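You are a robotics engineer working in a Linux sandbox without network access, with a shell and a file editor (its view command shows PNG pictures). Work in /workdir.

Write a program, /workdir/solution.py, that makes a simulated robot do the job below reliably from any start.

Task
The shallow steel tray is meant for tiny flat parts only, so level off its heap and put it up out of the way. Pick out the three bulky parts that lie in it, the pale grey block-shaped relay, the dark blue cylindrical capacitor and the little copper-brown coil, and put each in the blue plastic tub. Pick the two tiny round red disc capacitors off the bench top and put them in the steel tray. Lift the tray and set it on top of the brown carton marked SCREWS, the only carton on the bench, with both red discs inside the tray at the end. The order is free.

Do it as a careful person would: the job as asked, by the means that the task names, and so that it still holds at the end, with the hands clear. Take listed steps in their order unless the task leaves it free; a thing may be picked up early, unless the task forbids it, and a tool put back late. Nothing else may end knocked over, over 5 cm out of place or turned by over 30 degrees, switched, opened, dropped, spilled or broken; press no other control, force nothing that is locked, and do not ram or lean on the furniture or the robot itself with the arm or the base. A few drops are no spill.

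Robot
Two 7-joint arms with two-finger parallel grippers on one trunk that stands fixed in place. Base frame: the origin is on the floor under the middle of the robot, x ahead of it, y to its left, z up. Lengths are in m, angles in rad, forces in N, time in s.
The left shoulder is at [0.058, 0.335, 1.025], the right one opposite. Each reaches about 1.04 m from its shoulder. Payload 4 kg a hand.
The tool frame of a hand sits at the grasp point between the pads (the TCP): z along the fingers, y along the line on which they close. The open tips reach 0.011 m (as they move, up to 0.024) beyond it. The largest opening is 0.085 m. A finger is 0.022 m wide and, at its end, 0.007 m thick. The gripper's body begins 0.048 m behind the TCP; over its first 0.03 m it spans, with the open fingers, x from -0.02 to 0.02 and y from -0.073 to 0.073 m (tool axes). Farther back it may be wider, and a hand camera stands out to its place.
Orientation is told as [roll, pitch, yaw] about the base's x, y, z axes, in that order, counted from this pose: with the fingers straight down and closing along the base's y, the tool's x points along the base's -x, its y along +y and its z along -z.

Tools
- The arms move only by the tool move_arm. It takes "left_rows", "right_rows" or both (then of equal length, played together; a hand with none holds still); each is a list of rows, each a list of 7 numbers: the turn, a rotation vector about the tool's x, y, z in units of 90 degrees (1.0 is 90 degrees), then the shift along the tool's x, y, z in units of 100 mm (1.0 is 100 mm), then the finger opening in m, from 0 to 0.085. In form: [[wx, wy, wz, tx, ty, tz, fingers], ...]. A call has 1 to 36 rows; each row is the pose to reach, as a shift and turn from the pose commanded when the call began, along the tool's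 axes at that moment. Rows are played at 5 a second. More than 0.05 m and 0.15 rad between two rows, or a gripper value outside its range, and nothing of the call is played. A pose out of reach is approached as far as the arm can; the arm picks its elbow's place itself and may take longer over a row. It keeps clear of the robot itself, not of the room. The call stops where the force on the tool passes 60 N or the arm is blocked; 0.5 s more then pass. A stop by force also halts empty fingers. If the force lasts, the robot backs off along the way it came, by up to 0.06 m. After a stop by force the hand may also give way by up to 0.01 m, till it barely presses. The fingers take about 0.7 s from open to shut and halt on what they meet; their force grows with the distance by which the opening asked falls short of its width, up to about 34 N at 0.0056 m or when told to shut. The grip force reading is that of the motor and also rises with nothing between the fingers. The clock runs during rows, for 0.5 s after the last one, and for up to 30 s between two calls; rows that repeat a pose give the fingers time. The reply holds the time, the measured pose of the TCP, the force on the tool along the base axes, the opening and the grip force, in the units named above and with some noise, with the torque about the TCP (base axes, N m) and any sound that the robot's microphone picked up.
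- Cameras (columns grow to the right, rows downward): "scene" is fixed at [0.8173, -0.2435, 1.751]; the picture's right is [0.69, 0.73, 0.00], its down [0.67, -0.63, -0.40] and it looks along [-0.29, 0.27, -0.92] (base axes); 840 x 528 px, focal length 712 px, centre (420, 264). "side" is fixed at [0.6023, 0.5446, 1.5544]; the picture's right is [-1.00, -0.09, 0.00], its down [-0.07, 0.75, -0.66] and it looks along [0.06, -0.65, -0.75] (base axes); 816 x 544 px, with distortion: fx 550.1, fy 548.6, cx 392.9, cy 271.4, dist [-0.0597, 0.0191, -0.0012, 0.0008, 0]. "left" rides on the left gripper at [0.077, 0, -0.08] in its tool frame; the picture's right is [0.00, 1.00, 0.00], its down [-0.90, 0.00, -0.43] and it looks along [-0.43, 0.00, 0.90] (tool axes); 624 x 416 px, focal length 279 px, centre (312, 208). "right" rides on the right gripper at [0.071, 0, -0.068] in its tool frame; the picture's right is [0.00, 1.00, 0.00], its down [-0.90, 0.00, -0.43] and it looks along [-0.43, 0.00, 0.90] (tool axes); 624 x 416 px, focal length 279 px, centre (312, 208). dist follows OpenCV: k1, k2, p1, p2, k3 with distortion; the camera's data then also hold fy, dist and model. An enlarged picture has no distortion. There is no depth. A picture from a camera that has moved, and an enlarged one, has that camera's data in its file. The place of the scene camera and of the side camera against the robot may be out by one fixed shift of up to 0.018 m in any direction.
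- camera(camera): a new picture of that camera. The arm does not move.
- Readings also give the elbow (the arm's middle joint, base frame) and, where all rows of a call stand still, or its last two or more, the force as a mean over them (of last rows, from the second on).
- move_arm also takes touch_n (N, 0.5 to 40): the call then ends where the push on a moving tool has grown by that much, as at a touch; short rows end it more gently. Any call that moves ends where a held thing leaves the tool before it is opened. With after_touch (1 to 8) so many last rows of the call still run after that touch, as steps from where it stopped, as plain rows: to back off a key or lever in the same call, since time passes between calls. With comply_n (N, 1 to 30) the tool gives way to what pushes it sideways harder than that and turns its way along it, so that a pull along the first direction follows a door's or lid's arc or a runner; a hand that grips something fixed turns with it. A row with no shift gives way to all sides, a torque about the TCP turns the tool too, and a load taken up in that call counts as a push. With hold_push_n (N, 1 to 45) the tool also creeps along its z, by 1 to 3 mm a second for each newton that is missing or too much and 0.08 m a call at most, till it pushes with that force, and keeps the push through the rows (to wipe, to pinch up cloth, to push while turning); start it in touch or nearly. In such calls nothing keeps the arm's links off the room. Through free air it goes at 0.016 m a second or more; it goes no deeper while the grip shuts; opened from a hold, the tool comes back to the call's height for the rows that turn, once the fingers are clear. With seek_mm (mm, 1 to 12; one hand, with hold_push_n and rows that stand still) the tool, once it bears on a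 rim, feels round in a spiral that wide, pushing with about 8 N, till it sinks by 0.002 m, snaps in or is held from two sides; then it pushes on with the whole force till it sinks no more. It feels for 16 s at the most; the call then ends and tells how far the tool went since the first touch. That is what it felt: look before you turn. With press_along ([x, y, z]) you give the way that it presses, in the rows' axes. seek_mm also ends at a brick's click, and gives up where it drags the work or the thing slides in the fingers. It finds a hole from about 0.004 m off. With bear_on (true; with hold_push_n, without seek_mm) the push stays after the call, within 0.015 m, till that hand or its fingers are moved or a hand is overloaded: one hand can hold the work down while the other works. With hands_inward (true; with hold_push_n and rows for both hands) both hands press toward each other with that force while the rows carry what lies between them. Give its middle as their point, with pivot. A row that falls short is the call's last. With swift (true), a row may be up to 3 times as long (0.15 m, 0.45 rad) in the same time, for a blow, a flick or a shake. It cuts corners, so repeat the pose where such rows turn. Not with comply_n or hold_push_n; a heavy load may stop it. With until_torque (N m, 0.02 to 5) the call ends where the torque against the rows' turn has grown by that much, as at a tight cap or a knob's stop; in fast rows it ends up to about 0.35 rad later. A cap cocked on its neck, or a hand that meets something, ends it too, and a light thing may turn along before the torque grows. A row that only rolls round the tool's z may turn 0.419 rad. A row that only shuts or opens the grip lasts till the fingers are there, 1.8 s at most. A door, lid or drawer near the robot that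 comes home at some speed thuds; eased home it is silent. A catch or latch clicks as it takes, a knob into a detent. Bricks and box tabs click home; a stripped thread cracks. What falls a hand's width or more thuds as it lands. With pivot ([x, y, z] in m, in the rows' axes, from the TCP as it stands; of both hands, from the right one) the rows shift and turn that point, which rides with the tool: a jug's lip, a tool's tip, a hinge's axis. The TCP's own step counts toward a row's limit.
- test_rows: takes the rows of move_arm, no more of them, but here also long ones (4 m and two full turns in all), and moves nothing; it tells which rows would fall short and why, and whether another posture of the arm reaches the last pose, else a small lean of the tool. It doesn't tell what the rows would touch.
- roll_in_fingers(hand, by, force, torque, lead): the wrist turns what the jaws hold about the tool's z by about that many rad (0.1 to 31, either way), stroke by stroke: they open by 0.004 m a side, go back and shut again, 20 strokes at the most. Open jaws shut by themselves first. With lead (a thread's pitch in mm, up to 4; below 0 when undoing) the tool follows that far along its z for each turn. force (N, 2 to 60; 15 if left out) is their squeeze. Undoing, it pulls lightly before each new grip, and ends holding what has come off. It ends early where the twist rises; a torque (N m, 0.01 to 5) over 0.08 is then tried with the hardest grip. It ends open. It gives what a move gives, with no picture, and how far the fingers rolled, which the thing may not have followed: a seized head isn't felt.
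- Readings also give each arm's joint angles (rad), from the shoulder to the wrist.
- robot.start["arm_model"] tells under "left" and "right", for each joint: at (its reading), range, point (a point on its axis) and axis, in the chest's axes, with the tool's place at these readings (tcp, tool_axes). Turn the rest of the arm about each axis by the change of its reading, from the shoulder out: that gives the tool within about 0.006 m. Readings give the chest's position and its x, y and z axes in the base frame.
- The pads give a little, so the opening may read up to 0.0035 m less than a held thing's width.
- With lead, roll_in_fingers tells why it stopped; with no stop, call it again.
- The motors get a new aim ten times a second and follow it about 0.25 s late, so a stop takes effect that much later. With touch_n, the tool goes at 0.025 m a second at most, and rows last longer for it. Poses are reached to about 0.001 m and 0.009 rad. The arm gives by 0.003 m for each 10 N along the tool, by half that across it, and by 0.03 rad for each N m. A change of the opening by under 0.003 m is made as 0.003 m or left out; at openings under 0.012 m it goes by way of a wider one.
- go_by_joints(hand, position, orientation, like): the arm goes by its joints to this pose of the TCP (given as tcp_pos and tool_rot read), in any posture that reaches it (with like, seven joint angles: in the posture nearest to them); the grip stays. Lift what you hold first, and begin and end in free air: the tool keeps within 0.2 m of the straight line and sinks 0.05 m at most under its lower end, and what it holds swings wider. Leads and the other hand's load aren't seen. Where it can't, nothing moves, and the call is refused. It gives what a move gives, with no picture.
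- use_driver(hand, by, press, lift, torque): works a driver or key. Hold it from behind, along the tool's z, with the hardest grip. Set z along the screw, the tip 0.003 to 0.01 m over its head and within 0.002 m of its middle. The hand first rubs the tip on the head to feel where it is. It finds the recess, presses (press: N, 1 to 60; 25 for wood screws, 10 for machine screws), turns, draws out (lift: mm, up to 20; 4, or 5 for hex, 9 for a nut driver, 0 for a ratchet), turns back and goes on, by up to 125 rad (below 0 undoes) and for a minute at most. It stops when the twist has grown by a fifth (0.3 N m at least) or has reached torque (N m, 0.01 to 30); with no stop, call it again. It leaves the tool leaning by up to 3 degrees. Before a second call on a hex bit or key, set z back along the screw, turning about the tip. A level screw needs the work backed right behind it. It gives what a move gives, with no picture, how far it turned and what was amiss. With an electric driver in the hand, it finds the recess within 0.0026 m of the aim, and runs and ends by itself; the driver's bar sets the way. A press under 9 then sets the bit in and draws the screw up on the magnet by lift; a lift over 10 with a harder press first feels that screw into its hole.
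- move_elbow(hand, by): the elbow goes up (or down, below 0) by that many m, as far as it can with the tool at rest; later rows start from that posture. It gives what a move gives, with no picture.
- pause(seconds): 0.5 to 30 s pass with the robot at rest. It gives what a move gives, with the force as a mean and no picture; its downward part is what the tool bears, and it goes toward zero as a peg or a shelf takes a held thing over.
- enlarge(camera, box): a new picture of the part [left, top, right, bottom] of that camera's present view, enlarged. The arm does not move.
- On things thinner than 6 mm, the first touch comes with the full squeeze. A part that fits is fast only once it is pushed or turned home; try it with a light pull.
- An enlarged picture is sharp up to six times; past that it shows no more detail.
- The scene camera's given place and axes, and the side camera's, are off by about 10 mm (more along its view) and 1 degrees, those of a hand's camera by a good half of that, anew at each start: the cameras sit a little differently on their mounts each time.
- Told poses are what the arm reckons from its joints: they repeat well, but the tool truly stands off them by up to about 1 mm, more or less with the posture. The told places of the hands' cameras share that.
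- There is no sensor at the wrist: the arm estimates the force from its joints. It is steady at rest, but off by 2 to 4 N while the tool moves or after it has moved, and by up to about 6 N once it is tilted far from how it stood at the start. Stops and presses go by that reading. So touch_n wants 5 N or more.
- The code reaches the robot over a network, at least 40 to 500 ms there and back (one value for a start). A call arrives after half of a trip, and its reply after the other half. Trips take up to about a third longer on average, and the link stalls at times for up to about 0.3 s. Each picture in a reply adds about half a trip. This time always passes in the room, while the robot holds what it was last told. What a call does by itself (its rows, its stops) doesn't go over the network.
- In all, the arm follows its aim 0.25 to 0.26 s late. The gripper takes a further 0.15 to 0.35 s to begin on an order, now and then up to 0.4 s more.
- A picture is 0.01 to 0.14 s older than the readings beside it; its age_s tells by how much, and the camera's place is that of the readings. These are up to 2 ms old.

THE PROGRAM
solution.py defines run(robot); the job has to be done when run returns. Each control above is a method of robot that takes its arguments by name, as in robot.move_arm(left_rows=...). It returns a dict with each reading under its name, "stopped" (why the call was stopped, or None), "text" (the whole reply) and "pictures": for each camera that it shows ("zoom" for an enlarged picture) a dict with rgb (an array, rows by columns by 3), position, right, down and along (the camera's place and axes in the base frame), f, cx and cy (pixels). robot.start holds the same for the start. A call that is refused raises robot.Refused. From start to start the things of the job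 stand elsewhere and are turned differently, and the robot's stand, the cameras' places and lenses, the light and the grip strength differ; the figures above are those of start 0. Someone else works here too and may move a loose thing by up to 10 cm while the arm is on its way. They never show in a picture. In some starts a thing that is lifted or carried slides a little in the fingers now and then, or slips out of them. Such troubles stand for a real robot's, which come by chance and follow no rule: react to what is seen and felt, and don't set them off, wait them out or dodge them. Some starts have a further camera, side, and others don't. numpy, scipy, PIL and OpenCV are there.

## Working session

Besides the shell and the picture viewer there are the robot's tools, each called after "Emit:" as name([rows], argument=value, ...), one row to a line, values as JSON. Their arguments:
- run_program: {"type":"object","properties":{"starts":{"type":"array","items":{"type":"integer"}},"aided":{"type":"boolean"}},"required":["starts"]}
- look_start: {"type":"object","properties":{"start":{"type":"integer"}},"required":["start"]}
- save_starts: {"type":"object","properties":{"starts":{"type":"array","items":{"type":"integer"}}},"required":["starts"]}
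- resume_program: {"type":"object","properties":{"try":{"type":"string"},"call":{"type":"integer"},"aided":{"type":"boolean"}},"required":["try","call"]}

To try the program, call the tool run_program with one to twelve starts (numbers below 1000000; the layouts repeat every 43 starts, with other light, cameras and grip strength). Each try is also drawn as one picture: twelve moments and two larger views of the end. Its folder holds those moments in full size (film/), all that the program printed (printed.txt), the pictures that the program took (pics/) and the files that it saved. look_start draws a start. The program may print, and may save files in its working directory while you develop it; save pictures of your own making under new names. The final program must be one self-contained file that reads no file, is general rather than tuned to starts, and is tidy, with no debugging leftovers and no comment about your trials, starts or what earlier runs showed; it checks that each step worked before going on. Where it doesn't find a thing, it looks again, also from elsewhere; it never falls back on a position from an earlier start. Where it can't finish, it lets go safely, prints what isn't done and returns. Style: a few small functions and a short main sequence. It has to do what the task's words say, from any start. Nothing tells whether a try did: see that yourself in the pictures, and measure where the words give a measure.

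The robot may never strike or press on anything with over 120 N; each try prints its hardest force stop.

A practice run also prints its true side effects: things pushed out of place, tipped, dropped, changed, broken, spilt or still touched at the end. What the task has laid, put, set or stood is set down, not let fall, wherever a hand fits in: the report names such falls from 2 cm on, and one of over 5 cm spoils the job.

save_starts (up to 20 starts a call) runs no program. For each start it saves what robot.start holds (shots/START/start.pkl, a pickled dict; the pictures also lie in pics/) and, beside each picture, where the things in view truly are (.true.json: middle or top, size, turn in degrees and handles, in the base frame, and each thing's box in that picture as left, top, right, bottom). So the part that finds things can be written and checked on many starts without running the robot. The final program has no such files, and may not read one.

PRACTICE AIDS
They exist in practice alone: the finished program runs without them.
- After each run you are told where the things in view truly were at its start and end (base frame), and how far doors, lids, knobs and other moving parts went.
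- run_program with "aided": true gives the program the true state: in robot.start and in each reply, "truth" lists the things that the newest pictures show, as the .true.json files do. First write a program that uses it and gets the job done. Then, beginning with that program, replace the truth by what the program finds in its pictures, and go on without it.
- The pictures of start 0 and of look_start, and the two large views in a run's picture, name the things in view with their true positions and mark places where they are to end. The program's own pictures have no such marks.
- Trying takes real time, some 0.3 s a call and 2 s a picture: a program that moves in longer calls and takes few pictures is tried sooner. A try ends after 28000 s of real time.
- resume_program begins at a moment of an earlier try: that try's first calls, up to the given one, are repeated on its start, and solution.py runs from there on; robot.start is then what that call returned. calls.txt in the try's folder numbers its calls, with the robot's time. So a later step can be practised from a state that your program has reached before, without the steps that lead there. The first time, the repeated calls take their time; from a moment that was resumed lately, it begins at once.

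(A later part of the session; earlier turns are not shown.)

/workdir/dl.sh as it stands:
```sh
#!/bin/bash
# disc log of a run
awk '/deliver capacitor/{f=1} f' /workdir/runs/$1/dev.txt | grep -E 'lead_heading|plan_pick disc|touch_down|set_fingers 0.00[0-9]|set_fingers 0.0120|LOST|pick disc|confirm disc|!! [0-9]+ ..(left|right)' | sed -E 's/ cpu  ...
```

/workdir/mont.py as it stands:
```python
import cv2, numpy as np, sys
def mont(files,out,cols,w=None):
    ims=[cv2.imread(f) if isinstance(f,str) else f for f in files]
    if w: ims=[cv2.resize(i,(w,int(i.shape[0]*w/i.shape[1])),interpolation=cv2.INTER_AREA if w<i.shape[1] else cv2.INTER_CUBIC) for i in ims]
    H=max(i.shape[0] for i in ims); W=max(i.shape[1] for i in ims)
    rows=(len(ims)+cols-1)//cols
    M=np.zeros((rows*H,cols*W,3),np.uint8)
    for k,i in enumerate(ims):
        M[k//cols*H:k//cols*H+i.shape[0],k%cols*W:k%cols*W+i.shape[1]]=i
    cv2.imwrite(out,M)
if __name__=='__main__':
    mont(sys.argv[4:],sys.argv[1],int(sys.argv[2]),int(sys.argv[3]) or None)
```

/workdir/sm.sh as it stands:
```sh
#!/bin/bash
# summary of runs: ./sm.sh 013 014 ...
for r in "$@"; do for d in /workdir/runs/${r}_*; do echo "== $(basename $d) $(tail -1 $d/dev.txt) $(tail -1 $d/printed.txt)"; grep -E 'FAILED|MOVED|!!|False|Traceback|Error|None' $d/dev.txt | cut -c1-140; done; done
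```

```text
truly, at the start (base frame, m): relay middle [0.72, 0.04, 0.775], turned 180.0 degrees; blue parts tub middle [0.6, -0.075, 0.78], turned 180.0 degrees; capacitor middle [0.642, 0.044, 0.771], turned -90.0 degrees; choke coil middle [0.684, 0.038, 0.77], turned 180.0 degrees; disc capacitor middle [0.682, 0.266, 0.762], turned -15.0 degrees; parts tray middle [0.68, 0.04, 0.77], turned 175.0 degrees; disc capacitor middle [0.736, 0.407, 0.762], turned -77.0 degrees; spares box middle [0.717, -0.209, 0.805], turned 84.0 degrees; far socket switch middle [0.523, 0.395, 0.798], turned to -10.0 degrees (shut -10.0, open 10.0); black plug adapter middle [0.514, 0.451, 0.812], turned -120.0 degrees; middle socket switch middle [0.546, 0.433, 0.798], turned to -10.0 degrees (shut -10.0, open 10.0); heat sink middle [0.574, 0.334, 0.775], turned -130.0 degrees; orange iron plug middle [0.54, 0.484, 0.808], turned -120.0 degrees; extension board middle [0.529, 0.442, 0.778], turned -120.0 degrees; near socket switch middle [0.567, 0.469, 0.798], turned to -10.0 degrees (shut -10.0, open 10.0); soldering iron middle [0.571, 0.399, 0.773], turned -123.0 degrees
truly, at the end (base frame, m): relay middle [0.627, -0.066, 0.775], turned -98.0 degrees; blue parts tub middle [0.601, -0.074, 0.78], turned 180.0 degrees; capacitor middle [0.594, -0.075, 0.771], turned -179.0 degrees; choke coil middle [0.562, -0.071, 0.77], turned 177.0 degrees; disc capacitor middle [0.693, -0.219, 0.856], turned -6.0 degrees; parts tray middle [0.718, -0.21, 0.86], turned -165.0 degrees; disc capacitor middle [0.715, -0.214, 0.856], turned -102.0 degrees; spares box middle [0.717, -0.209, 0.805], turned 84.0 degrees; black plug adapter middle [0.514, 0.451, 0.812], turned -120.0 degrees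; orange iron plug middle [0.54, 0.484, 0.808], turned -120.0 degrees; middle socket switch middle [0.546, 0.433, 0.798], turned to -10.0 degrees (shut -10.0, open 10.0); far socket switch middle [0.523, 0.395, 0.798], turned to -10.0 degrees (shut -10.0, open 10.0); near socket switch middle [0.567, 0.469, 0.798], turned to -10.0 degrees (shut -10.0, open 10.0); extension board middle [0.529, 0.442, 0.778], turned -120.0 degrees; soldering iron middle [0.571, 0.399, 0.773], turned -123.0 degrees; silver capacitor middle [0.629, 0.438, 0.767], turned -150.0 degrees
truly, parts that move: far socket switch turns from -10 (shut) to 10 (open) degrees: -10 at the start, -10 to -10 on the way, -10 at the end; middle socket switch turns from -10 (shut) to 10 (open) degrees: -10 at the start, -10 to -10 on the way, -10 at the end; near socket switch turns from -10 (shut) to 10 (open) degrees: -10 at the start, -10 to -10 on the way, -10 at the end; sprung battery contact slides from 0 (shut) to 4 (open) mm: -0 at the start, -0 to -0 on the way, -0 at the end; mains switch turns from -10 (shut) to 10 (open) degrees: 10 at the start, 10 to 10 on the way, 10 at the end; tester switch turns from -10 (shut) to 10 (open) degrees: -10 at the start, -10 to -10 on the way, -10 at the end; black test button slides from 0 (shut) to 1 (open) mm: -0 at the start, -0 to -0 on the way, -0 at the end; red slider slides from 0 (shut) to 12 (open) mm: -0 at the start, -0 to -0 on the way, -0 at the end
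All done.

start 706: the program ran to its end; ended at 470 s after 233 calls; force stops 0; side effects: none; picture: runs/032_start706/film.png
truly, at the start (base frame, m): relay middle [0.72, -0.01, 0.775], turned 180.0 degrees; blue parts tub middle [0.562, -0.171, 0.78], turned 116.0 degrees; capacitor middle [0.642, -0.006, 0.771], turned -90.0 degrees; choke coil middle [0.684, -0.012, 0.77], turned 180.0 degrees; disc capacitor middle [0.783, 0.373, 0.762], turned -31.0 degrees; parts tray middle [0.68, -0.01, 0.77], turned 175.0 degrees; disc capacitor middle [0.774, 0.442, 0.762], turned 38.0 degrees; spares box middle [0.795, -0.217, 0.805], turned -105.0 degrees; far socket switch middle [0.523, 0.345, 0.798], turned to -10.0 degrees (shut -10.0, open 10.0); black plug adapter middle [0.514, 0.401, 0.812], turned -120.0 degrees; middle socket switch middle [0.546, 0.383, 0.798], turned to -10.0 degrees (shut -10.0, open 10.0); orange iron plug middle [0.54, 0.434, 0.808], turned -120.0 degrees; heat sink middle [0.574, 0.284, 0.775], turned -130.0 degrees; extension board middle [0.529, 0.392, 0.778], turned -120.0 degrees; near socket switch middle [0.567, 0.419, 0.798], turned to -10.0 degrees (shut -10.0, open 10.0); soldering iron middle [0.571, 0.349, 0.773], turned -123.0 degrees
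truly, at the end (base frame, m): relay middle [0.574, -0.19, 0.775], turned -164.0 degrees; blue parts tub middle [0.563, -0.17, 0.78], turned 116.0 degrees; capacitor middle [0.556, -0.148, 0.771], turned -115.0 degrees; choke coil middle [0.541, -0.126, 0.77], turned -65.0 degrees; disc capacitor middle [0.804, -0.215, 0.856], turned -14.0 degrees; parts tray middle [0.8, -0.216, 0.86], turned -175.0 degrees; disc capacitor middle [0.775, -0.217, 0.856], turned -16.0 degrees; spares box middle [0.795, -0.217, 0.805], turned -105.0 degrees; black plug adapter middle [0.514, 0.401, 0.812], turned -120.0 degrees; orange iron plug middle [0.54, 0.434, 0.808], turned -120.0 degrees; near socket switch middle [0.567, 0.419, 0.798], turned to -10.0 degrees (shut -10.0, open 10.0); middle socket switch middle [0.546, 0.383, 0.798], turned to -10.0 degrees (shut -10.0, open 10.0); far socket switch middle [0.523, 0.345, 0.798], turned to -10.0 degrees (shut -10.0, open 10.0); extension board middle [0.529, 0.392, 0.778], turned -120.0 degrees; soldering iron middle [0.571, 0.349, 0.773], turned -123.0 degrees; silver capacitor middle [0.629, 0.388, 0.767], turned -150.0 degrees
truly, parts that move: far socket switch turns from -10 (shut) to 10 (open) degrees: -10 at the start, -10 to -10 on the way, -10 at the end; middle socket switch turns from -10 (shut) to 10 (open) degrees: -10 at the start, -10 to -10 on the way, -10 at the end; near socket switch turns from -10 (shut) to 10 (open) degrees: -10 at the start, -10 to -10 on the way, -10 at the end; sprung battery contact slides from 0 (shut) to 4 (open) mm: -0 at the start, -0 to -0 on the way, -0 at the end; black test button slides from 0 (shut) to 1 (open) mm: -0 at the start, -0 to -0 on the way, -0 at the end; tester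 switch turns from -10 (shut) to 10 (open) degrees: -10 at the start, -10 to -10 on the way, -10 at the end; mains switch turns from -10 (shut) to 10 (open) degrees: 10 at the start, 10 to 10 on the way, 10 at the end; red slider slides from 0 (shut) to 12 (open) mm: -0 at the start, -0 to -0 on the way, -0 at the end
All done.

start 708: the program ran to its end; ended at 376 s after 233 calls; force stops 0; side effects: none; picture: runs/032_start708/film.png
truly, at the start (base frame, m): relay middle [0.77, 0.04, 0.775], turned 180.0 degrees; blue parts tub middle [0.65, -0.075, 0.78], turned 180.0 degrees; capacitor middle [0.692, 0.044, 0.771], turned -90.0 degrees; choke coil middle [0.734, 0.038, 0.77], turned 180.0 degrees; disc capacitor middle [0.78, 0.278, 0.764], turned 91.0 degrees; parts tray middle [0.73, 0.04, 0.77], turned 175.0 degrees; disc capacitor middle [0.88, 0.379, 0.762], turned -11.0 degrees; spares box middle [0.623, -0.238, 0.805], turned -173.0 degrees; far socket switch middle [0.573, 0.395, 0.798], turned to -10.0 degrees (shut -10.0, open 10.0); iron rest middle [0.615, 0.17, 0.782], turned -92.0 degrees; mains switch middle [0.528, -0.234, 0.637], turned to 10.0 degrees (shut -10.0, open 10.0); black plug adapter middle [0.564, 0.451, 0.812], turned -120.0 degrees; heat sink middle [0.624, 0.334, 0.775], turned -130.0 degrees; middle socket switch middle [0.596, 0.433, 0.798], turned to -10.0 degrees (shut -10.0, open 10.0); extension board middle [0.579, 0.442, 0.778], turned -120.0 degrees; orange iron plug middle [0.59, 0.484, 0.808], turned -120.0 degrees
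truly, at the end (base frame, m): relay middle [0.677, -0.068, 0.775], turned -110.0 degrees; blue parts tub middle [0.652, -0.076, 0.78], turned -180.0 degrees; capacitor middle [0.645, -0.078, 0.771], turned 163.0 degrees; choke coil middle [0.614, -0.076, 0.77], turned -180.0 degrees; disc capacitor middle [0.621, -0.235, 0.856], turned 76.0 degrees; parts tray middle [0.621, -0.239, 0.86], turned -173.0 degrees; disc capacitor middle [0.593, -0.24, 0.856], turned -22.0 degrees; spares box middle [0.623, -0.238, 0.805], turned -173.0 degrees; black plug adapter middle [0.564, 0.451, 0.812], turned -120.0 degrees; orange iron plug middle [0.59, 0.484, 0.808], turned -120.0 degrees; far socket switch middle [0.573, 0.395, 0.798], turned to -10.0 degrees (shut -10.0, open 10.0); middle socket switch middle [0.596, 0.433, 0.798], turned to -10.0 degrees (shut -10.0, open 10.0); near socket switch middle [0.617, 0.469, 0.798], turned to -10.0 degrees (shut -10.0, open 10.0); extension board middle [0.579, 0.442, 0.778], turned -120.0 degrees; soldering iron middle [0.621, 0.399, 0.773], turned -123.0 degrees; heat sink middle [0.624, 0.334, 0.775], turned -130.0 degrees
truly, parts that move: far socket switch turns from -10 (shut) to 10 (open) degrees: -10 at the start, -10 to -10 on the way, -10 at the end; mains switch turns from -10 (shut) to 10 (open) degrees: 10 at the start, 10 to 10 on the way, 10 at the end; middle socket switch turns from -10 (shut) to 10 (open) degrees: -10 at the start, -10 to -10 on the way, -10 at the end; near socket switch turns from -10 (shut) to 10 (open) degrees: -10 at the start, -10 to -10 on the way, -10 at the end; sprung battery contact slides from 0 (shut) to 4 (open) mm: -0 at the start, -0 to -0 on the way, -0 at the end; tester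 switch turns from -10 (shut) to 10 (open) degrees: -10 at the start, -10 to -10 on the way, -10 at the end; black test button slides from 0 (shut) to 1 (open) mm: -0 at the start, -0 to -0 on the way, -0 at the end; red slider slides from 0 (shut) to 12 (open) mm: -0 at the start, -0 to -0 on the way, -0 at the end
All done.

start 711: the program ran to its end; ended at 374 s after 233 calls; force stops 0; side effects: none; picture: runs/032_start711/film.png
truly, at the start (base frame, m): relay middle [0.77, 0.04, 0.775], turned 180.0 degrees; blue parts tub middle [0.65, -0.075, 0.78], turned 180.0 degrees; capacitor middle [0.692, 0.044, 0.771], turned -90.0 degrees; choke coil middle [0.734, 0.038, 0.77], turned 180.0 degrees; disc capacitor middle [0.865, 0.327, 0.762], turned 103.0 degrees; parts tray middle [0.73, 0.04, 0.77], turned 175.0 degrees; disc capacitor middle [0.829, 0.186, 0.762], turned 74.0 degrees; spares box middle [0.694, -0.239, 0.805], turned -177.0 degrees; iron rest middle [0.615, 0.17, 0.782], turned -92.0 degrees; far socket switch middle [0.573, 0.395, 0.798], turned to -10.0 degrees (shut -10.0, open 10.0); heat sink middle [0.624, 0.334, 0.775], turned -130.0 degrees; black plug adapter middle [0.564, 0.451, 0.812], turned -120.0 degrees; middle socket switch middle [0.596, 0.433, 0.798], turned to -10.0 degrees (shut -10.0, open 10.0); AV line tester middle [0.73, 0.2, 0.777], turned -176.0 degrees; extension board middle [0.579, 0.442, 0.778], turned -120.0 degrees; tester switch middle [0.765, 0.212, 0.795], turned to -10.0 degrees (shut -10.0, open 10.0)
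truly, at the end (base frame, m): relay middle [0.627, -0.074, 0.775], turned -91.0 degrees; blue parts tub middle [0.651, -0.075, 0.78], turned -180.0 degrees; capacitor middle [0.665, -0.073, 0.771], turned 170.0 degrees; choke coil middle [0.697, -0.075, 0.77], turned -178.0 degrees; disc capacitor middle [0.684, -0.254, 0.856], turned 170.0 degrees; parts tray middle [0.698, -0.239, 0.86], turned -168.0 degrees; disc capacitor middle [0.7, -0.235, 0.856], turned 179.0 degrees; spares box middle [0.694, -0.239, 0.805], turned -177.0 degrees; black plug adapter middle [0.564, 0.451, 0.812], turned -120.0 degrees; orange iron plug middle [0.59, 0.484, 0.808], turned -120.0 degrees; far socket switch middle [0.573, 0.395, 0.798], turned to -10.0 degrees (shut -10.0, open 10.0); middle socket switch middle [0.596, 0.433, 0.798], turned to -10.0 degrees (shut -10.0, open 10.0); near socket switch middle [0.617, 0.469, 0.798], turned to -10.0 degrees (shut -10.0, open 10.0); extension board middle [0.579, 0.442, 0.778], turned -120.0 degrees; soldering iron middle [0.621, 0.399, 0.773], turned -123.0 degrees; heat sink middle [0.624, 0.334, 0.775], turned -130.0 degrees
truly, parts that move: far socket switch turns from -10 (shut) to 10 (open) degrees: -10 at the start, -10 to -10 on the way, -10 at the end; middle socket switch turns from -10 (shut) to 10 (open) degrees: -10 at the start, -10 to -10 on the way, -10 at the end; tester switch turns from -10 (shut) to 10 (open) degrees: -10 at the start, -10 to -10 on the way, -10 at the end; near socket switch turns from -10 (shut) to 10 (open) degrees: -10 at the start, -10 to -10 on the way, -10 at the end; sprung battery contact slides from 0 (shut) to 4 (open) mm: -0 at the start, -0 to -0 on the way, -0 at the end; mains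 switch turns from -10 (shut) to 10 (open) degrees: 10 at the start, 10 to 10 on the way, 10 at the end; black test button slides from 0 (shut) to 1 (open) mm: -0 at the start, -0 to -0 on the way, -0 at the end; red slider slides from 0 (shut) to 12 (open) mm: -0 at the start, -0 to -0 on the way, -0 at the end
All done.

start 714: the program ran to its end; ended at 404 s after 246 calls; force stops 0; side effects: none; picture: runs/032_start714/film.png
truly, at the start (base frame, m): relay middle [0.77, -0.01, 0.775], turned 180.0 degrees; blue parts tub middle [0.605, -0.19, 0.78], turned -62.0 degrees; capacitor middle [0.692, -0.006, 0.771], turned -90.0 degrees; choke coil middle [0.734, -0.012, 0.77], turned 180.0 degrees; disc capacitor middle [0.844, 0.323, 0.762], turned 143.0 degrees; parts tray middle [0.73, -0.01, 0.77], turned 175.0 degrees; disc capacitor middle [0.76, 0.226, 0.763], turned -144.0 degrees; spares box middle [0.863, -0.276, 0.805], turned -159.0 degrees; far socket switch middle [0.573, 0.345, 0.798], turned to -10.0 degrees (shut -10.0, open 10.0); iron rest middle [0.615, 0.12, 0.782], turned -92.0 degrees; black plug adapter middle [0.564, 0.401, 0.812], turned -120.0 degrees; heat sink middle [0.624, 0.284, 0.775], turned -130.0 degrees; middle socket switch middle [0.596, 0.383, 0.798], turned to -10.0 degrees (shut -10.0, open 10.0); extension board middle [0.579, 0.392, 0.778], turned -120.0 degrees; orange iron plug middle [0.59, 0.434, 0.808], turned -120.0 degrees; soldering iron middle [0.621, 0.349, 0.773], turned -123.0 degrees
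truly, at the end (base frame, m): relay middle [0.624, -0.21, 0.775], turned -175.0 degrees; blue parts tub middle [0.605, -0.19, 0.78], turned -62.0 degrees; capacitor middle [0.602, -0.186, 0.771], turned 117.0 degrees; choke coil middle [0.581, -0.15, 0.77], turned -63.0 degrees; disc capacitor middle [0.88, -0.236, 0.856], turned 164.0 degrees; parts tray middle [0.911, -0.232, 0.86], turned -170.0 degrees; disc capacitor middle [0.907, -0.232, 0.856], turned 175.0 degrees; spares box middle [0.905, -0.23, 0.805], turned -161.0 degrees; black plug adapter middle [0.564, 0.401, 0.812], turned -120.0 degrees; orange iron plug middle [0.59, 0.434, 0.808], turned -120.0 degrees; middle socket switch middle [0.596, 0.383, 0.798], turned to -10.0 degrees (shut -10.0, open 10.0); far socket switch middle [0.573, 0.345, 0.798], turned to -10.0 degrees (shut -10.0, open 10.0); near socket switch middle [0.617, 0.419, 0.798], turned to -10.0 degrees (shut -10.0, open 10.0); extension board middle [0.579, 0.392, 0.778], turned -120.0 degrees; soldering iron middle [0.621, 0.349, 0.773], turned -123.0 degrees; silver capacitor middle [0.679, 0.388, 0.767], turned -150.0 degrees
truly, parts that move: far socket switch turns from -10 (shut) to 10 (open) degrees: -10 at the start, -10 to -10 on the way, -10 at the end; middle socket switch turns from -10 (shut) to 10 (open) degrees: -10 at the start, -10 to -10 on the way, -10 at the end; near socket switch turns from -10 (shut) to 10 (open) degrees: -10 at the start, -10 to -10 on the way, -10 at the end; sprung battery contact slides from 0 (shut) to 4 (open) mm: -0 at the start, -0 to -0 on the way, -0 at the end; tester switch turns from -10 (shut) to 10 (open) degrees: -10 at the start, -10 to -10 on the way, -10 at the end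; black test button slides from 0 (shut) to 1 (open) mm: -0 at the start, -0 to -0 on the way, -0 at the end; mains switch turns from -10 (shut) to 10 (open) degrees: 10 at the start, 10 to 10 on the way, 10 at the end; red slider slides from 0 (shut) to 12 (open) mm: -0 at the start, -0 to -0 on the way, -0 at the end
All done.

start 715: the program ran to its end; ended at 431 s after 271 calls; force stops 0; side effects: none; picture: runs/032_start715/film.png
truly, at the start (base frame, m): relay middle [0.72, -0.06, 0.775], turned 180.0 degrees; blue parts tub middle [0.6, -0.175, 0.78], turned 180.0 degrees; capacitor middle [0.642, -0.056, 0.771], turned -90.0 degrees; choke coil middle [0.684, -0.062, 0.77], turned 180.0 degrees; disc capacitor middle [0.784, 0.368, 0.762], turned 91.0 degrees; parts tray middle [0.68, -0.06, 0.77], turned 175.0 degrees; disc capacitor middle [0.684, 0.181, 0.763], turned -20.0 degrees; spares box middle [0.63, -0.339, 0.805], turned -57.0 degrees; iron rest middle [0.565, 0.07, 0.782], turned -92.0 degrees; far socket switch middle [0.523, 0.295, 0.798], turned to -10.0 degrees (shut -10.0, open 10.0); heat sink middle [0.574, 0.234, 0.775], turned -130.0 degrees; AV line tester middle [0.68, 0.1, 0.777], turned -176.0 degrees; black plug adapter middle [0.514, 0.351, 0.812], turned -120.0 degrees; middle socket switch middle [0.545, 0.333, 0.798], turned to -10.0 degrees (shut -10.0, open 10.0); tester switch middle [0.715, 0.112, 0.795], turned to -10.0 degrees (shut -10.0, open 10.0); soldering iron middle [0.571, 0.299, 0.773], turned -123.0 degrees
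truly, at the end (base frame, m): relay middle [0.629, -0.175, 0.775], turned -131.0 degrees; blue parts tub middle [0.601, -0.175, 0.78], turned 180.0 degrees; capacitor middle [0.584, -0.169, 0.771], turned -58.0 degrees; choke coil middle [0.564, -0.176, 0.77], turned 176.0 degrees; disc capacitor middle [0.604, -0.343, 0.856], turned -22.0 degrees; parts tray middle [0.631, -0.34, 0.86], turned -177.0 degrees; disc capacitor middle [0.636, -0.342, 0.856], turned -26.0 degrees; spares box middle [0.63, -0.339, 0.805], turned -57.0 degrees; orange iron plug middle [0.54, 0.384, 0.808], turned -120.0 degrees; black plug adapter middle [0.514, 0.351, 0.812], turned -120.0 degrees; near socket switch middle [0.567, 0.369, 0.798], turned to -10.0 degrees (shut -10.0, open 10.0); middle socket switch middle [0.545, 0.333, 0.798], turned to -10.0 degrees (shut -10.0, open 10.0); extension board middle [0.529, 0.342, 0.778], turned -120.0 degrees; far socket switch middle [0.523, 0.295, 0.798], turned to -10.0 degrees (shut -10.0, open 10.0); soldering iron middle [0.571, 0.299, 0.773], turned -123.0 degrees; insulated spade terminal middle [0.629, 0.361, 0.763], turned -110.0 degrees
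truly, parts that move: far socket switch turns from -10 (shut) to 10 (open) degrees: -10 at the start, -10 to -10 on the way, -10 at the end; middle socket switch turns from -10 (shut) to 10 (open) degrees: -10 at the start, -10 to -10 on the way, -10 at the end; tester switch turns from -10 (shut) to 10 (open) degrees: -10 at the start, -10 to -10 on the way, -10 at the end; near socket switch turns from -10 (shut) to 10 (open) degrees: -10 at the start, -10 to -10 on the way, -10 at the end; sprung battery contact slides from 0 (shut) to 4 (open) mm: -0 at the start, -0 to -0 on the way, -0 at the end; black test button slides from 0 (shut) to 1 (open) mm: -0 at the start, -0 to -0 on the way, -0 at the end; mains switch turns from -10 (shut) to 10 (open) degrees: 10 at the start, 10 to 10 on the way, 10 at the end; red slider slides from 0 (shut) to 12 (open) mm: -0 at the start, -0 to -0 on the way, -0 at the end
All done.

start 717: the program ran to its end; ended at 409 s after 252 calls; force stops 0; side effects: none; picture: runs/032_start717/film.png
truly, at the start (base frame, m): relay middle [0.77, -0.01, 0.775], turned 180.0 degrees; blue parts tub middle [0.665, -0.285, 0.78], turned 173.0 degrees; capacitor middle [0.692, -0.006, 0.771], turned -90.0 degrees; choke coil middle [0.734, -0.012, 0.77], turned 180.0 degrees; disc capacitor middle [0.764, 0.321, 0.762], turned -23.0 degrees; parts tray middle [0.73, -0.01, 0.77], turned 175.0 degrees; disc capacitor middle [0.746, 0.234, 0.763], turned 12.0 degrees; spares box middle [0.869, -0.265, 0.805], turned 126.0 degrees; far socket switch middle [0.573, 0.345, 0.798], turned to -10.0 degrees (shut -10.0, open 10.0); black plug adapter middle [0.564, 0.401, 0.812], turned -120.0 degrees; iron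 rest middle [0.615, 0.12, 0.782], turned -92.0 degrees; heat sink middle [0.624, 0.284, 0.775], turned -130.0 degrees; middle socket switch middle [0.596, 0.383, 0.798], turned to -10.0 degrees (shut -10.0, open 10.0); orange iron plug middle [0.59, 0.434, 0.808], turned -120.0 degrees; extension board middle [0.579, 0.392, 0.778], turned -120.0 degrees; near socket switch middle [0.617, 0.419, 0.798], turned to -10.0 degrees (shut -10.0, open 10.0)
truly, at the end (base frame, m): relay middle [0.693, -0.283, 0.775], turned -113.0 degrees; blue parts tub middle [0.666, -0.285, 0.78], turned 173.0 degrees; capacitor middle [0.659, -0.285, 0.771], turned -175.0 degrees; choke coil middle [0.628, -0.279, 0.77], turned -178.0 degrees; disc capacitor middle [0.846, -0.267, 0.856], turned -18.0 degrees; parts tray middle [0.872, -0.265, 0.86], turned -174.0 degrees; disc capacitor middle [0.87, -0.27, 0.856], turned -104.0 degrees; spares box middle [0.869, -0.265, 0.805], turned 126.0 degrees; black plug adapter middle [0.564, 0.401, 0.812], turned -120.0 degrees; orange iron plug middle [0.59, 0.434, 0.808], turned -120.0 degrees; middle socket switch middle [0.596, 0.383, 0.798], turned to -10.0 degrees (shut -10.0, open 10.0); far socket switch middle [0.573, 0.345, 0.798], turned to -10.0 degrees (shut -10.0, open 10.0); near socket switch middle [0.617, 0.419, 0.798], turned to -10.0 degrees (shut -10.0, open 10.0); extension board middle [0.579, 0.392, 0.778], turned -120.0 degrees; soldering iron middle [0.621, 0.349, 0.773], turned -123.0 degrees; silver capacitor middle [0.679, 0.388, 0.767], turned -150.0 degrees
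truly, parts that move: far socket switch turns from -10 (shut) to 10 (open) degrees: -10 at the start, -10 to -10 on the way, -10 at the end; middle socket switch turns from -10 (shut) to 10 (open) degrees: -10 at the start, -10 to -10 on the way, -10 at the end; near socket switch turns from -10 (shut) to 10 (open) degrees: -10 at the start, -10 to -10 on the way, -10 at the end; sprung battery contact slides from 0 (shut) to 4 (open) mm: -0 at the start, -0 to -0 on the way, -0 at the end; tester switch turns from -10 (shut) to 10 (open) degrees: -10 at the start, -10 to -10 on the way, -10 at the end; black test button slides from 0 (shut) to 1 (open) mm: -0 at the start, -0 to -0 on the way, -0 at the end; mains switch turns from -10 (shut) to 10 (open) degrees: 10 at the start, 10 to 10 on the way, 10 at the end; red slider slides from 0 (shut) to 12 (open) mm: -0 at the start, -0 to -0 on the way, -0 at the end
All done.

start 719: the program ran to its end; ended at 384 s after 233 calls; force stops 0; side effects: none; picture: runs/032_start719/film.png
truly, at the start (base frame, m): relay middle [0.72, -0.06, 0.775], turned 180.0 degrees; blue parts tub middle [0.571, -0.175, 0.78], turned -2.0 degrees; capacitor middle [0.642, -0.056, 0.771], turned -90.0 degrees; choke coil middle [0.684, -0.062, 0.77], turned 180.0 degrees; disc capacitor middle [0.763, 0.197, 0.762], turned -167.0 degrees; parts tray middle [0.68, -0.06, 0.77], turned 175.0 degrees; disc capacitor middle [0.7, 0.18, 0.763], turned -43.0 degrees; spares box middle [0.62, -0.32, 0.805], turned 180.0 degrees; iron rest middle [0.565, 0.07, 0.782], turned -92.0 degrees; far socket switch middle [0.523, 0.295, 0.798], turned to -10.0 degrees (shut -10.0, open 10.0); heat sink middle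 [0.574, 0.234, 0.775], turned -130.0 degrees; black plug adapter middle [0.514, 0.351, 0.812], turned -120.0 degrees; middle socket switch middle [0.545, 0.333, 0.798], turned to -10.0 degrees (shut -10.0, open 10.0); AV line tester middle [0.68, 0.1, 0.777], turned -176.0 degrees; extension board middle [0.529, 0.342, 0.778], turned -120.0 degrees; tester switch middle [0.715, 0.112, 0.795], turned to -10.0 degrees (shut -10.0, open 10.0)
truly, at the end (base frame, m): relay middle [0.55, -0.168, 0.775], turned -92.0 degrees; blue parts tub middle [0.574, -0.174, 0.78], turned -2.0 degrees; capacitor middle [0.586, -0.184, 0.771], turned 129.0 degrees; choke coil middle [0.609, -0.18, 0.77], turned 129.0 degrees; disc capacitor middle [0.618, -0.319, 0.856], turned 145.0 degrees; parts tray middle [0.622, -0.321, 0.86], turned -180.0 degrees; disc capacitor middle [0.575, -0.289, 0.856], turned 145.0 degrees; spares box middle [0.62, -0.32, 0.805], turned 180.0 degrees; orange iron plug middle [0.54, 0.384, 0.808], turned -120.0 degrees; black plug adapter middle [0.514, 0.351, 0.812], turned -120.0 degrees; near socket switch middle [0.567, 0.369, 0.798], turned to -10.0 degrees (shut -10.0, open 10.0); middle socket switch middle [0.545, 0.333, 0.798], turned to -10.0 degrees (shut -10.0, open 10.0); extension board middle [0.529, 0.342, 0.778], turned -120.0 degrees; far socket switch middle [0.523, 0.295, 0.798], turned to -10.0 degrees (shut -10.0, open 10.0); soldering iron middle [0.571, 0.299, 0.773], turned -123.0 degrees; insulated spade terminal middle [0.629, 0.361, 0.763], turned -110.0 degrees
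truly, parts that move: far socket switch turns from -10 (shut) to 10 (open) degrees: -10 at the start, -10 to -10 on the way, -10 at the end; middle socket switch turns from -10 (shut) to 10 (open) degrees: -10 at the start, -10 to -10 on the way, -10 at the end; tester switch turns from -10 (shut) to 10 (open) degrees: -10 at the start, -10 to -10 on the way, -10 at the end; near socket switch turns from -10 (shut) to 10 (open) degrees: -10 at the start, -10 to -10 on the way, -10 at the end; sprung battery contact slides from 0 (shut) to 4 (open) mm: -0 at the start, -0 to -0 on the way, -0 at the end; black test button slides from 0 (shut) to 1 (open) mm: -0 at the start, -0 to -0 on the way, -0 at the end; mains switch turns from -10 (shut) to 10 (open) degrees: 10 at the start, 10 to 10 on the way, 10 at the end; red slider slides from 0 (shut) to 12 (open) mm: -0 at the start, -0 to -0 on the way, -0 at the end
All done.

start 689: the program ran to its end; ended at 384 s after 233 calls; force stops 0; side effects: none; picture: runs/032_start689/film.png
truly, at the start (base frame, m): relay middle [0.77, -0.01, 0.775], turned -180.0 degrees; blue parts tub middle [0.65, -0.125, 0.78], turned -180.0 degrees; capacitor middle [0.692, -0.006, 0.771], turned -90.0 degrees; choke coil middle [0.734, -0.012, 0.77], turned -180.0 degrees; disc capacitor middle [0.863, 0.267, 0.762], turned -160.0 degrees; parts tray middle [0.73, -0.01, 0.77], turned 175.0 degrees; disc capacitor middle [0.881, 0.125, 0.762], turned 95.0 degrees; spares box middle [0.781, -0.266, 0.805], turned 99.0 degrees; far socket switch middle [0.573, 0.345, 0.798], turned to -10.0 degrees (shut -10.0, open 10.0); iron rest middle [0.615, 0.12, 0.782], turned -92.0 degrees; black plug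 adapter middle [0.564, 0.401, 0.812], turned -120.0 degrees; heat sink middle [0.624, 0.284, 0.775], turned -130.0 degrees; middle socket switch middle [0.595, 0.383, 0.798], turned to -10.0 degrees (shut -10.0, open 10.0); extension board middle [0.578, 0.393, 0.778], turned -120.0 degrees; orange iron plug middle [0.59, 0.434, 0.808], turned -120.0 degrees; near socket switch middle [0.616, 0.419, 0.798], turned to -10.0 degrees (shut -10.0, open 10.0)
truly, at the end (base frame, m): relay middle [0.677, -0.117, 0.775], turned -111.0 degrees; blue parts tub middle [0.651, -0.125, 0.78], turned 180.0 degrees; capacitor middle [0.642, -0.127, 0.771], turned -180.0 degrees; choke coil middle [0.611, -0.126, 0.77], turned -179.0 degrees; disc capacitor middle [0.763, -0.283, 0.856], turned 151.0 degrees; parts tray middle [0.781, -0.267, 0.86], turned -171.0 degrees; disc capacitor middle [0.784, -0.265, 0.856], turned 165.0 degrees; spares box middle [0.781, -0.266, 0.805], turned 99.0 degrees; black plug adapter middle [0.564, 0.401, 0.812], turned -120.0 degrees; orange iron plug middle [0.59, 0.434, 0.808], turned -120.0 degrees; middle socket switch middle [0.595, 0.383, 0.798], turned to -10.0 degrees (shut -10.0, open 10.0); near socket switch middle [0.616, 0.419, 0.798], turned to -10.0 degrees (shut -10.0, open 10.0); far socket switch middle [0.573, 0.345, 0.798], turned to -10.0 degrees (shut -10.0, open 10.0); extension board middle [0.578, 0.393, 0.778], turned -120.0 degrees; soldering iron middle [0.621, 0.35, 0.773], turned -123.0 degrees; silver capacitor middle [0.679, 0.389, 0.767], turned -150.0 degrees
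truly, parts that move: far socket switch turns from -10 (shut) to 10 (open) degrees: -10 at the start, -10 to -10 on the way, -10 at the end; middle socket switch turns from -10 (shut) to 10 (open) degrees: -10 at the start, -10 to -10 on the way, -10 at the end; near socket switch turns from -10 (shut) to 10 (open) degrees: -10 at the start, -10 to -10 on the way, -10 at the end; sprung battery contact slides from 0 (shut) to 4 (open) mm: -0 at the start, -0 to -0 on the way, -0 at the end; tester switch turns from -10 (shut) to 10 (open) degrees: -10 at the start, -10 to -10 on the way, -10 at the end; black test button slides from 0 (shut) to 1 (open) mm: -0 at the start, -0 to -0 on the way, -0 at the end; mains switch turns from -10 (shut) to 10 (open) degrees: 10 at the start, 10 to 10 on the way, 10 at the end; red slider slides from 0 (shut) to 12 (open) mm: -0 at the start, -0 to -0 on the way, -0 at the end
All done.
```

```bash
cd /workdir; ./sm.sh 032
```

```text
== 032_start689 real 536 pics 78 j1 0.695 0.771 MB 467 All done.
== 032_start691 real 811 pics 160 j1 0.738 0.752 MB 536 Not done: both discs in the tray
      !! 149 ['stopped in row 4 (left hand): the held thing left the tool; the commanded pose is now the measured one']
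      !! LOST disc 149 (0.714 0.318 0.798) h-54 l30 r-0 0.0104
[151 253s] pick disc FAILED cpu 0.8
[365 564s] deliver disc False ======== cpu 24.2
== 032_start692 real 599 pics 86 j1 0.565 0.887 MB 469 All done.
[150 239s] pick disc FAILED cpu 0.8
      !! LOST disc 167 (0.674 0.357 0.802) h88 l-30 r-0 0.0053
[169 269s] pick disc FAILED cpu 0.8
== 032_start695 real 511 pics 78 j1 0.59 1.012 MB 455 All done.
== 032_start705 real 512 pics 78 j1 0.705 0.845 MB 444 All done.
== 032_start706 real 537 pics 78 j1 0.63 0.817 MB 445 All done.
== 032_start708 real 505 pics 78 j1 0.51 0.88 MB 472 All done.
== 032_start711 real 470 pics 78 j1 0.546 0.796 MB 456 All done.
== 032_start714 real 541 pics 84 j1 0.52 0.918 MB 474 All done.
== 032_start715 real 590 pics 86 j1 0.583 0.723 MB 464 All done.
      !! 149 ['stopped in row 6 (left hand): the held thing left the tool; the commanded pose is now the measured one']
      !! LOST disc 149 (0.677 0.184 0.800) h-23 l-10 r-0 0.0079
[151 245s] pick disc FAILED cpu 0.8
      !! 168 ['stopped in row 6 (left hand): the held thing left the tool; the commanded pose is now the measured one']
      !! LOST disc 168 (0.676 0.209 0.801) h6 l30 r0 0.0053
[170 272s] pick disc FAILED cpu 0.8
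== 032_start717 real 558 pics 82 j1 0.562 0.85 MB 458 All done.
      !! 149 ['stopped in row 5 (left hand): the held thing left the tool; the commanded pose is now the measured one']
[151 250s] pick disc FAILED cpu 0.7
== 032_start719 real 514 pics 79 j1 0.775 0.745 MB 472 All done.
      !! 151 ['stopped in row 18 (left hand): the held thing left the tool; the commanded pose is now the measured one']
      !! LOST disc 151 (0.648 -0.036 0.834) h-36 l38 r0 0.0072
```

```bash
cd /workdir && for s in 691 692 715 717 719; do ./dl.sh 032_start$s; done; awk '/deliver capacitor/{f=1} f' runs/032_start691/dev.txt | cut -c1-130 | head -90
```

```text
140 1.29 @(0.712 0.323 296) err(-0.9 -0.5 6) | 0.33 (0.713 0.319 0.787) h-54 l30 w.090+.065 s.07 | [0.  0.5] | T -0.5 F-1.0 | .055 -> .070 f26 | LOST .104 | FAILED 
159 1.30 @(0.710 0.321 306) err(-0.4 0.1 4) | 0.35 (0.712 0.319 0.787) h126 l-30 w.090+.065 s.06 | [-0.2  1.2] | T -0.5 F-0.4 | .055 -> .070 f4 | HELD .070 | T . F1.2 | T . F3.0 | .000 -> .030 f33 | T 4.5 F2.4 

140 1.35 @(0.673 0.361 264) err(0.6 0.1 4) | 4.60 (0.673 0.357 0.787) h-96 l30 w.090+.065 s.07 | [-0.2  0.2] | T 1.1 F2.2 | .055 -> .067 f2 | FAILED 
158 1.35 @(0.674 0.361 268) err(0.3 . 4) | 4.70 (0.674 0.357 0.787) h88 l-30 w.090+.065 s.07 | [ 0.2 -0.2] | T 0.8 F0.8 | .055 -> .065 f4 | LOST .053 | FAILED 
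177 1.34 @(0.674 0.361 270) err(. -0.2 3) | 4.84 (0.674 0.351 0.787) h90 l30 w.090+.065 s.07 | [-0.2  0. ] | T -0.6 F-0.5 | .055 -> .077 f6 | HELD .077 | T 0.3 F1.8 
208 1.35 @(0.823 0.257 350) err(0.2 -0.1 2) | 0.10 (0.827 0.256 0.787) h-10 l30 w.090+.065 s.07 | [-0.5  0.2] | T -0.5 F0.3 | .055 -> .077 f34 | HELD .077 | T -0.6 F1.3 | T 0.8 F4.7 | .000 -> .029 f38 | T -0.5 F6.8 

140 1.35 @(0.680 0.182 342) err(0.3 -0.1 2) | 0.52 (0.677 0.184 0.786) h-23 l-10 w.090+.065 s.005 | [-0.8  0.3] | T 0.4 F0.7 | .075 -> .084 f13 | LOST .079 | FAILED 
159 1.38 @(0.672 0.209 356) err(0.2 -0.3 0) | 0.21 (0.676 0.208 0.786) h6 l30 w.090+.065 s.07 | [0.2 0.5] | T 0.6 F-1.0 | .055 -> .076 f4 | LOST .053 | FAILED 
178 1.38 @(0.669 0.220 350) err(0.2 -0.5 1) | 0.22 (0.673 0.220 0.786) h-15 l30 w.090+.065 s.07 | [0.2 0.5] | T 0.2 F-2.0 | .055 -> .076 f4 | HELD .076 | T 1.8 F-1.0 
208 1.37 @(0.784 0.364 90) err(-0.3 0.5 -1) | 0.18 (0.783 0.369 0.786) h80 l30 w.090+.065 s.07 | [0.2 0.5] | T 0.5 F0.9 | .055 -> .072 f4 | HELD .072 | T -0.1 F-0.2 | T 1.7 F. | .000 -> .029 f16 | T -0.6 F0.8 

141 1.32 @(0.742 0.234 12) err(0.4 1.1 0) | 0.92 (0.737 0.234 0.786) h2 l37 w.090+.065 s.005 | [ 0.2 -0.5] | T -0.6 F2.5 | .075 -> .071 f0 | FAILED 
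159 1.37 @(0.734 0.241 348) err(-0.3 0.9 0) | 2.59 (0.738 0.242 0.787) h78 l17 w.165+.075 s.04 | [0.5 0. ] | T -0.6 F2.0 | .120 -> .164 f13 | HELD .164 | T -0.1 F2.1 
190 1.37 @(0.760 0.323 340) err(-0.6 0.7 3) | 0.24 (0.761 0.322 0.787) h-15 l35 w.090+.065 s.07 | [-0.2 -0.5] | T -0.4 F1.8 | .055 -> .071 f4 | HELD .071 | T -0.5 F4.0 | T -0.4 F1.8 | .000 -> .028 f20 | T -0.6 F1.6 

141 1.27 @(0.697 0.182 318) err(0.4 -0.7 1) | 1.02 (0.693 0.185 0.786) h-37 l37 w.090+.065 s.005 | [ 0.  -0.3] | T -0.4 F0.9 | .075 -> .093 f4 | HELD .093 | LOST .072 
171 1.28 @(0.767 0.197 194) err(0.4 -0.9 1) | 0.50 (0.756 0.194 0.787) h19 l35 w.090+.065 s.07 | [-0.5  0. ] | T -0.7 F0.9 | .055 -> .075 f5 | HELD .075 | T -0.3 F4.4 | T 2.2 F-0.7 | .000 -> .029 f27 | T -0.2 F0.1 
[121 199s] deliver capacitor True ======== cpu 2.4
[134 223s] survey  cpu 0.1
[134 223s] fit_mount ([-1.6, -1.5, -9.1, -4.8, 11.5, 3.9], 1224, 0.7604) cpu 1.2
    v42+6 r0.42    disc 1.05 @(0.711 0.323 0.760 -180) err(-1.1 -0.5 70)
    v48+3 r0.04    disc 1.29 @(0.712 0.323 0.760 -180) err(-0.9 -0.5 70)
[140 233s] is_round True cpu 0.0
[140 233s] lead_heading disc 1.29 @(0.712 0.323 0.760 296) err(-0.9 -0.5 6) cpu 0.0
[140 233s] plan_pick disc cost 0.33 (0.713 0.319 0.787) h-54 l30 r-0 w0.0090+0.0065 spot (0.007, 0) cpu 0.1
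    v51+1 r0.02    disc 1.31 @(0.712 0.324 0.760 -180) err(-0.9 -0.0 70)
[144 239s] confirm disc [0.  0.5] 1.36 1.31 cpu 0.1
[146 245s] touch_down -0.5 mm F[-0.7, -0.5, -1.0] cpu 0.0
[148 248s] set_fingers 0.0055 -> 0.0070 f26 cpu 0.0
      !! 149 ['stopped in row 4 (left hand): the held thing left the tool; the commanded pose is now the measured one']
      !! LOST disc 149 (0.714 0.318 0.798) h-54 l30 r-0 0.0104
[150 252s] set_fingers 0.0155 -> 0.0159 f0 cpu 0.0
[151 253s] pick disc FAILED cpu 0.8
    v52+3 r0.04    disc 1.30 @(0.710 0.321 0.760 -180) err(-0.4 0.1 58)
[159 262s] is_round True cpu 0.0
[159 262s] lead_heading disc 1.30 @(0.710 0.321 0.760 306) err(-0.4 0.1 4) cpu 0.0
[159 262s] plan_pick disc cost 0.35 (0.712 0.319 0.787) h126 l-30 r-0 w0.0090+0.0065 spot (0.006, 0) cpu 0.1
    v55+1 r0.02    disc 1.14 @(0.710 0.323 0.760 -180) err(-0.6 1.4 58)
[163 270s] confirm disc [-0.2  1.2] 1.17 1.14 cpu 0.1
[165 276s] touch_down -0.5 mm F[-0.9, 0.3, -0.4] cpu 0.0
[167 279s] set_fingers 0.0055 -> 0.0070 f4 cpu 0.0
[168 281s] pick disc HELD 0.0070 cpu 0.7
[168 281s] plan_put cost 0.08 (0.683 -0.008 0.790) h-125 l-30 r-0 cpu 0.1
[172 299s] confirm tray [0. 0.] 1.30 1.30 cpu 0.1
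[174 305s] touch_down 0.0 mm F[1.2, -1.6, 1.2] cpu 0.0
[175 305s] confirm tray [0. 0.] 0.99 0.99 cpu 0.1
[176 307s] set_fingers 0.0160 -> 0.0163 f0 cpu 0.0
    v58+3 r0.13    tray 1.37 @(0.682 -0.009 0.760 175) err(-0.0 0.5 0)
    v58+3 r0.08 no relay 0.29 @(0.734 -0.040 0.764 46) err(3.5 72.5 62)
    v58+3 r0.08 no coil 0.51 @(0.739 -0.050 0.764 46) err(59.2 65.5 -39)
    v58+3 r0.08 no capacitor 0.45 @(0.736 -0.049 0.764 55) err(44.3 80.8 -8)
    v58+3 r0.08    disc 1.26 @(0.682 -0.009 0.764 -180) err(-0.5 -0.1 -52)
    v58+3 r0.08 no disc 0.59 @(0.739 -0.053 0.764 -180) err(56.2 -43.8 -52)
[185 319s] count disc in tray: 1 cpu 0.7
    v42+6 r0.42    disc 0.73 @(0.627 0.407 0.760 -180) err(-46.5 -4.6 -41)
    v61+3 r0.04    disc 1.10 @(0.627 0.407 0.760 -180) err(-45.8 -5.1 -41)
[191 328s] is_round no cpu 0.0
    v61+3 r0.04    disc 0.99 @(0.632 0.421 0.760 -180) err(-41.0 9.4 -41)
[191 328s] is_round no cpu 0.0
    v61+3 r0.04 no disc 0.56 @(0.617 0.383 0.760 -180) err(-56.3 -29.1 -41)
    v42+6 r0.42    disc 0.70 @(0.654 0.357 0.760 -180) err(-18.5 -54.4 -41)
    v64+3 r0.04 no disc 0.89 @(0.655 0.349 0.760 -180) err(-18.0 -62.4 -41)
    v42+6 r0.42    disc 0.71 @(0.941 0.508 0.760 -180) err(268.0 96.4 -41)
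    v67+3 r0.04 no disc 0.74 @(0.930 0.530 0.760 -180) err(257.0 118.4 -41)
    v42+6 r0.42    disc 0.70 @(0.672 0.411 0.760 -180) err(-0.8 -0.9 -41)
    v70+3 r0.04    disc 1.15 @(0.672 0.411 0.760 -180) err(-0.5 -0.9 -41)
[209 351s] is_round no cpu 0.0
    v70+3 r0.04 no disc 0.53 @(0.706 0.423 0.760 -180) err(33.0 11.4 -41)
    v42+6 r0.42    disc 0.59 @(0.757 0.291 0.760 -180) err(44.4 -32.5 70)
    v73+3 r0.04 no disc 0.61 @(0.766 0.319 0.760 -180) err(93.2 -92.4 -41)
    v42+6 r0.42    disc 0.58 @(0.794 0.494 0.760 -180) err(121.0 82.1 -41)
    v76+3 r0.04 no disc 0.76 @(0.782 0.494 0.760 -180) err(109.0 82.4 -41)
    v42+6 r0.42    disc 0.60 @(0.722 0.258 0.760 -180) err(9.1 -65.8 70)
    v79+3 r0.04 no disc 0.64 @(0.722 0.258 0.760 -180) err(49.0 -153.4 -41)
[239 394s] survey  cpu 0.2
    v82+6 r0.42    disc 0.74 @(0.627 0.407 0.760 -180) err(-46.3 -4.4 -41)
    v88+3 r0.04    disc 1.10 @(0.628 0.407 0.760 -180) err(-45.5 -4.9 -41)
[245 403s] is_round no cpu 0.0
    v88+3 r0.04    disc 0.99 @(0.632 0.421 0.760 -180) err(-40.8 9.4 -41)
[245 403s] is_round no cpu 0.0
    v88+3 r0.04 no disc 0.55 @(0.651 0.392 0.760 -180) err(-22.0 -19.9 -41)
    v82+6 r0.42    disc 0.70 @(0.654 0.357 0.760 -180) err(-19.3 -54.1 -41)
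    v91+3 r0.04 no disc 0.89 @(0.655 0.348 0.760 -180) err(-18.0 -63.6 -41)
    v82+6 r0.42    disc 0.71 @(0.941 0.509 0.760 -180) err(268.0 97.4 -41)
    v94+3 r0.04 no disc 0.74 @(0.930 0.530 0.760 -180) err(256.7 118.4 -41)
    v82+6 r0.42    disc 0.69 @(0.672 0.411 0.760 -180) err(-0.8 -0.6 -41)
    v97+3 r0.04    disc 1.16 @(0.672 0.411 0.760 -180) err(-0.8 -0.9 -41)
[263 426s] is_round no cpu 0.0
    v97+3 r0.04 no disc 0.51 @(0.651 0.392 0.760 -180) err(-22.3 -19.9 -41)
    v82+6 r0.42    disc 0.63 @(0.780 0.508 0.760 -180) err(106.7 96.1 -41)
    v100+3 r0.04 no disc 0.76 @(0.778 0.498 0.760 -180) err(104.7 86.1 -41)
    v82+6 r0.42    disc 0.57 @(0.794 0.494 0.760 -180) err(121.2 82.4 -41)
    v103+3 r0.04 no disc 0.76 @(0.782 0.494 0.760 -180) err(109.2 82.4 -41)
    v82+6 r0.42    disc 0.57 @(1.016 0.323 0.760 -180) err(343.2 -89.1 -41)
    v106+3 r0.04 no disc 0.54 @(1.015 0.322 0.760 -180) err(341.7 -90.1 -41)
    v82+6 r0.12 no disc 0.41 @(0.801 -0.268 0.850 -180) err(118.2 -258.8 -52)
    v109+3 r0.13    tray 1.37 @(0.682 -0.009 0.760 175) err(-0.0 0.5 0)
    v109+3 r0.08 no relay 0.29 @(0.734 -0.040 0.764 46) err(3.5 72.5 62)
    v109+3 r0.08 no coil 0.51 @(0.738 -0.050 0.764 57) err(58.6 66.2 -28)
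    v109+3 r0.08 no capacitor 0.45 @(0.736 -0.048 0.764 56) err(44.3 81.2 -7)
    v109+3 r0.08    disc 1.27 @(0.682 -0.009 0.764 -180) err(-0.3 -0.1 -52)
    v109+3 r0.08 no disc 0.58 @(0.739 -0.053 0.764 -180) err(56.2 -44.1 -52)
[287 456s] count disc in tray: 1 cpu 0.8
    v82+6 r0.42    disc 0.57 @(0.757 0.292 0.760 -180) err(83.7 -119.9 -41)
    v112+3 r0.04 no disc 0.61 @(0.766 0.319 0.760 -180) err(93.2 -92.6 -41)
    v82+6 r0.42    disc 0.60 @(0.855 0.539 0.760 -180) err(181.7 127.6 -41)
    v115+3 r0.04 no disc 0.67 @(0.839 0.539 0.760 -180) err(166.0 127.4 -41)
```

```bash
cd /workdir && cat lg.py lit.py | head -70
```

```text
import pickle,time,warnings,sys,glob
warnings.simplefilter('ignore')
exec(''.join(open(f).read() for f in sorted(glob.glob('/workdir/src/[a-e]_*.py'))))
_d=open('/workdir/src/z_dev.py').read(); exec(_d[_d.index('NAMES='):_d.index('class _R')])
from mont import mont
np.set_printoptions(precision=3,suppress=True,linewidth=200)
SH={s.name:s for s in NAMES}
class Log:
    def __init__(s,run):
        s.d=pickle.load(open(f'/workdir/runs/{run}/log.pkl','rb')); s.n=len(s.d['views'])
    def __getitem__(s,i):
        if not isinstance(i,int): return [s[k] for k in (range(*i.indices(s.n)) if isinstance(i,slice) else i)]
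        r=s.d['views'][i]; v=View.__new__(View); v.__dict__.update(r); v.rgb=cv2.imdecode(r['png'],1); v.camera=v.told; v.id=i
        c=s.d['cal'][v.side][0]; return v.develop(*c) if c else v
def pic(v):
    im=np.ascontiguousarray(np.uint8(v.rgb*(1-.3*np.isnan(v.tone)))[...,::-1]); cv2.putText(im,str(v.id),(5,25),0,.8,(0,255,255),2); return im
if __name__=='__main__':
    L=Log(sys.argv[1]); ids=[int(x) for x in sys.argv[2:]]; mont([pic(L[i]) for i in ids],'/tmp/m.png',3 if len(ids)<7 else 4,624 if len(ids)<7 else 470)
from lg import *
import os
def cases(runs):
    out=[]
    for r in runs:
        L=Log(r); seen=[]
        for ids,name,c,rad,sure,foot,yaw,score in L.d['locate']:
            if name=='disc' and len(ids)==3 and rad<.05 and score>1:
                vs=L[ids]; d=Thing(DISC,foot)
                if any(np.linalg.norm(foot-s)<.01 for s in seen) or not is_round(vs,d): continue
                seen.append(foot); out.append((r,vs,replace(d,yaw=lead_heading(vs,d))))
    return out
def ortho(v,grid): return cv2.remap(v.rgb[...,::-1].copy(),v.pixels(grid).astype(np.float32),None,cv2.INTER_LINEAR)
if __name__=='__main__':
    C=cases([os.path.basename(d) for d in sorted(glob.glob('runs/01[23]_*'))])
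    ims=[]
    for r,vs,d in C:
        g=plane(d.foot+.001*UP,.03,.0002); im=ortho(vs[0],g)
        h=relief(vs,plane(d.foot,.13,.001))[100:161,100:161]
        m=cv2.resize(np.uint8(h>0),im.shape[:2],interpolation=cv2.INTER_NEAREST)
        cs,_=cv2.findContours(m,cv2.RETR_LIST,cv2.CHAIN_APPROX_NONE); cv2.drawContours(im,cs,-1,(0,255,0),1)
        cv2.putText(im,r[4:],(3,15),0,.5,(0,255,255),1); ims.append(im)
    mont(ims,'/tmp/m.png',5,330)
```

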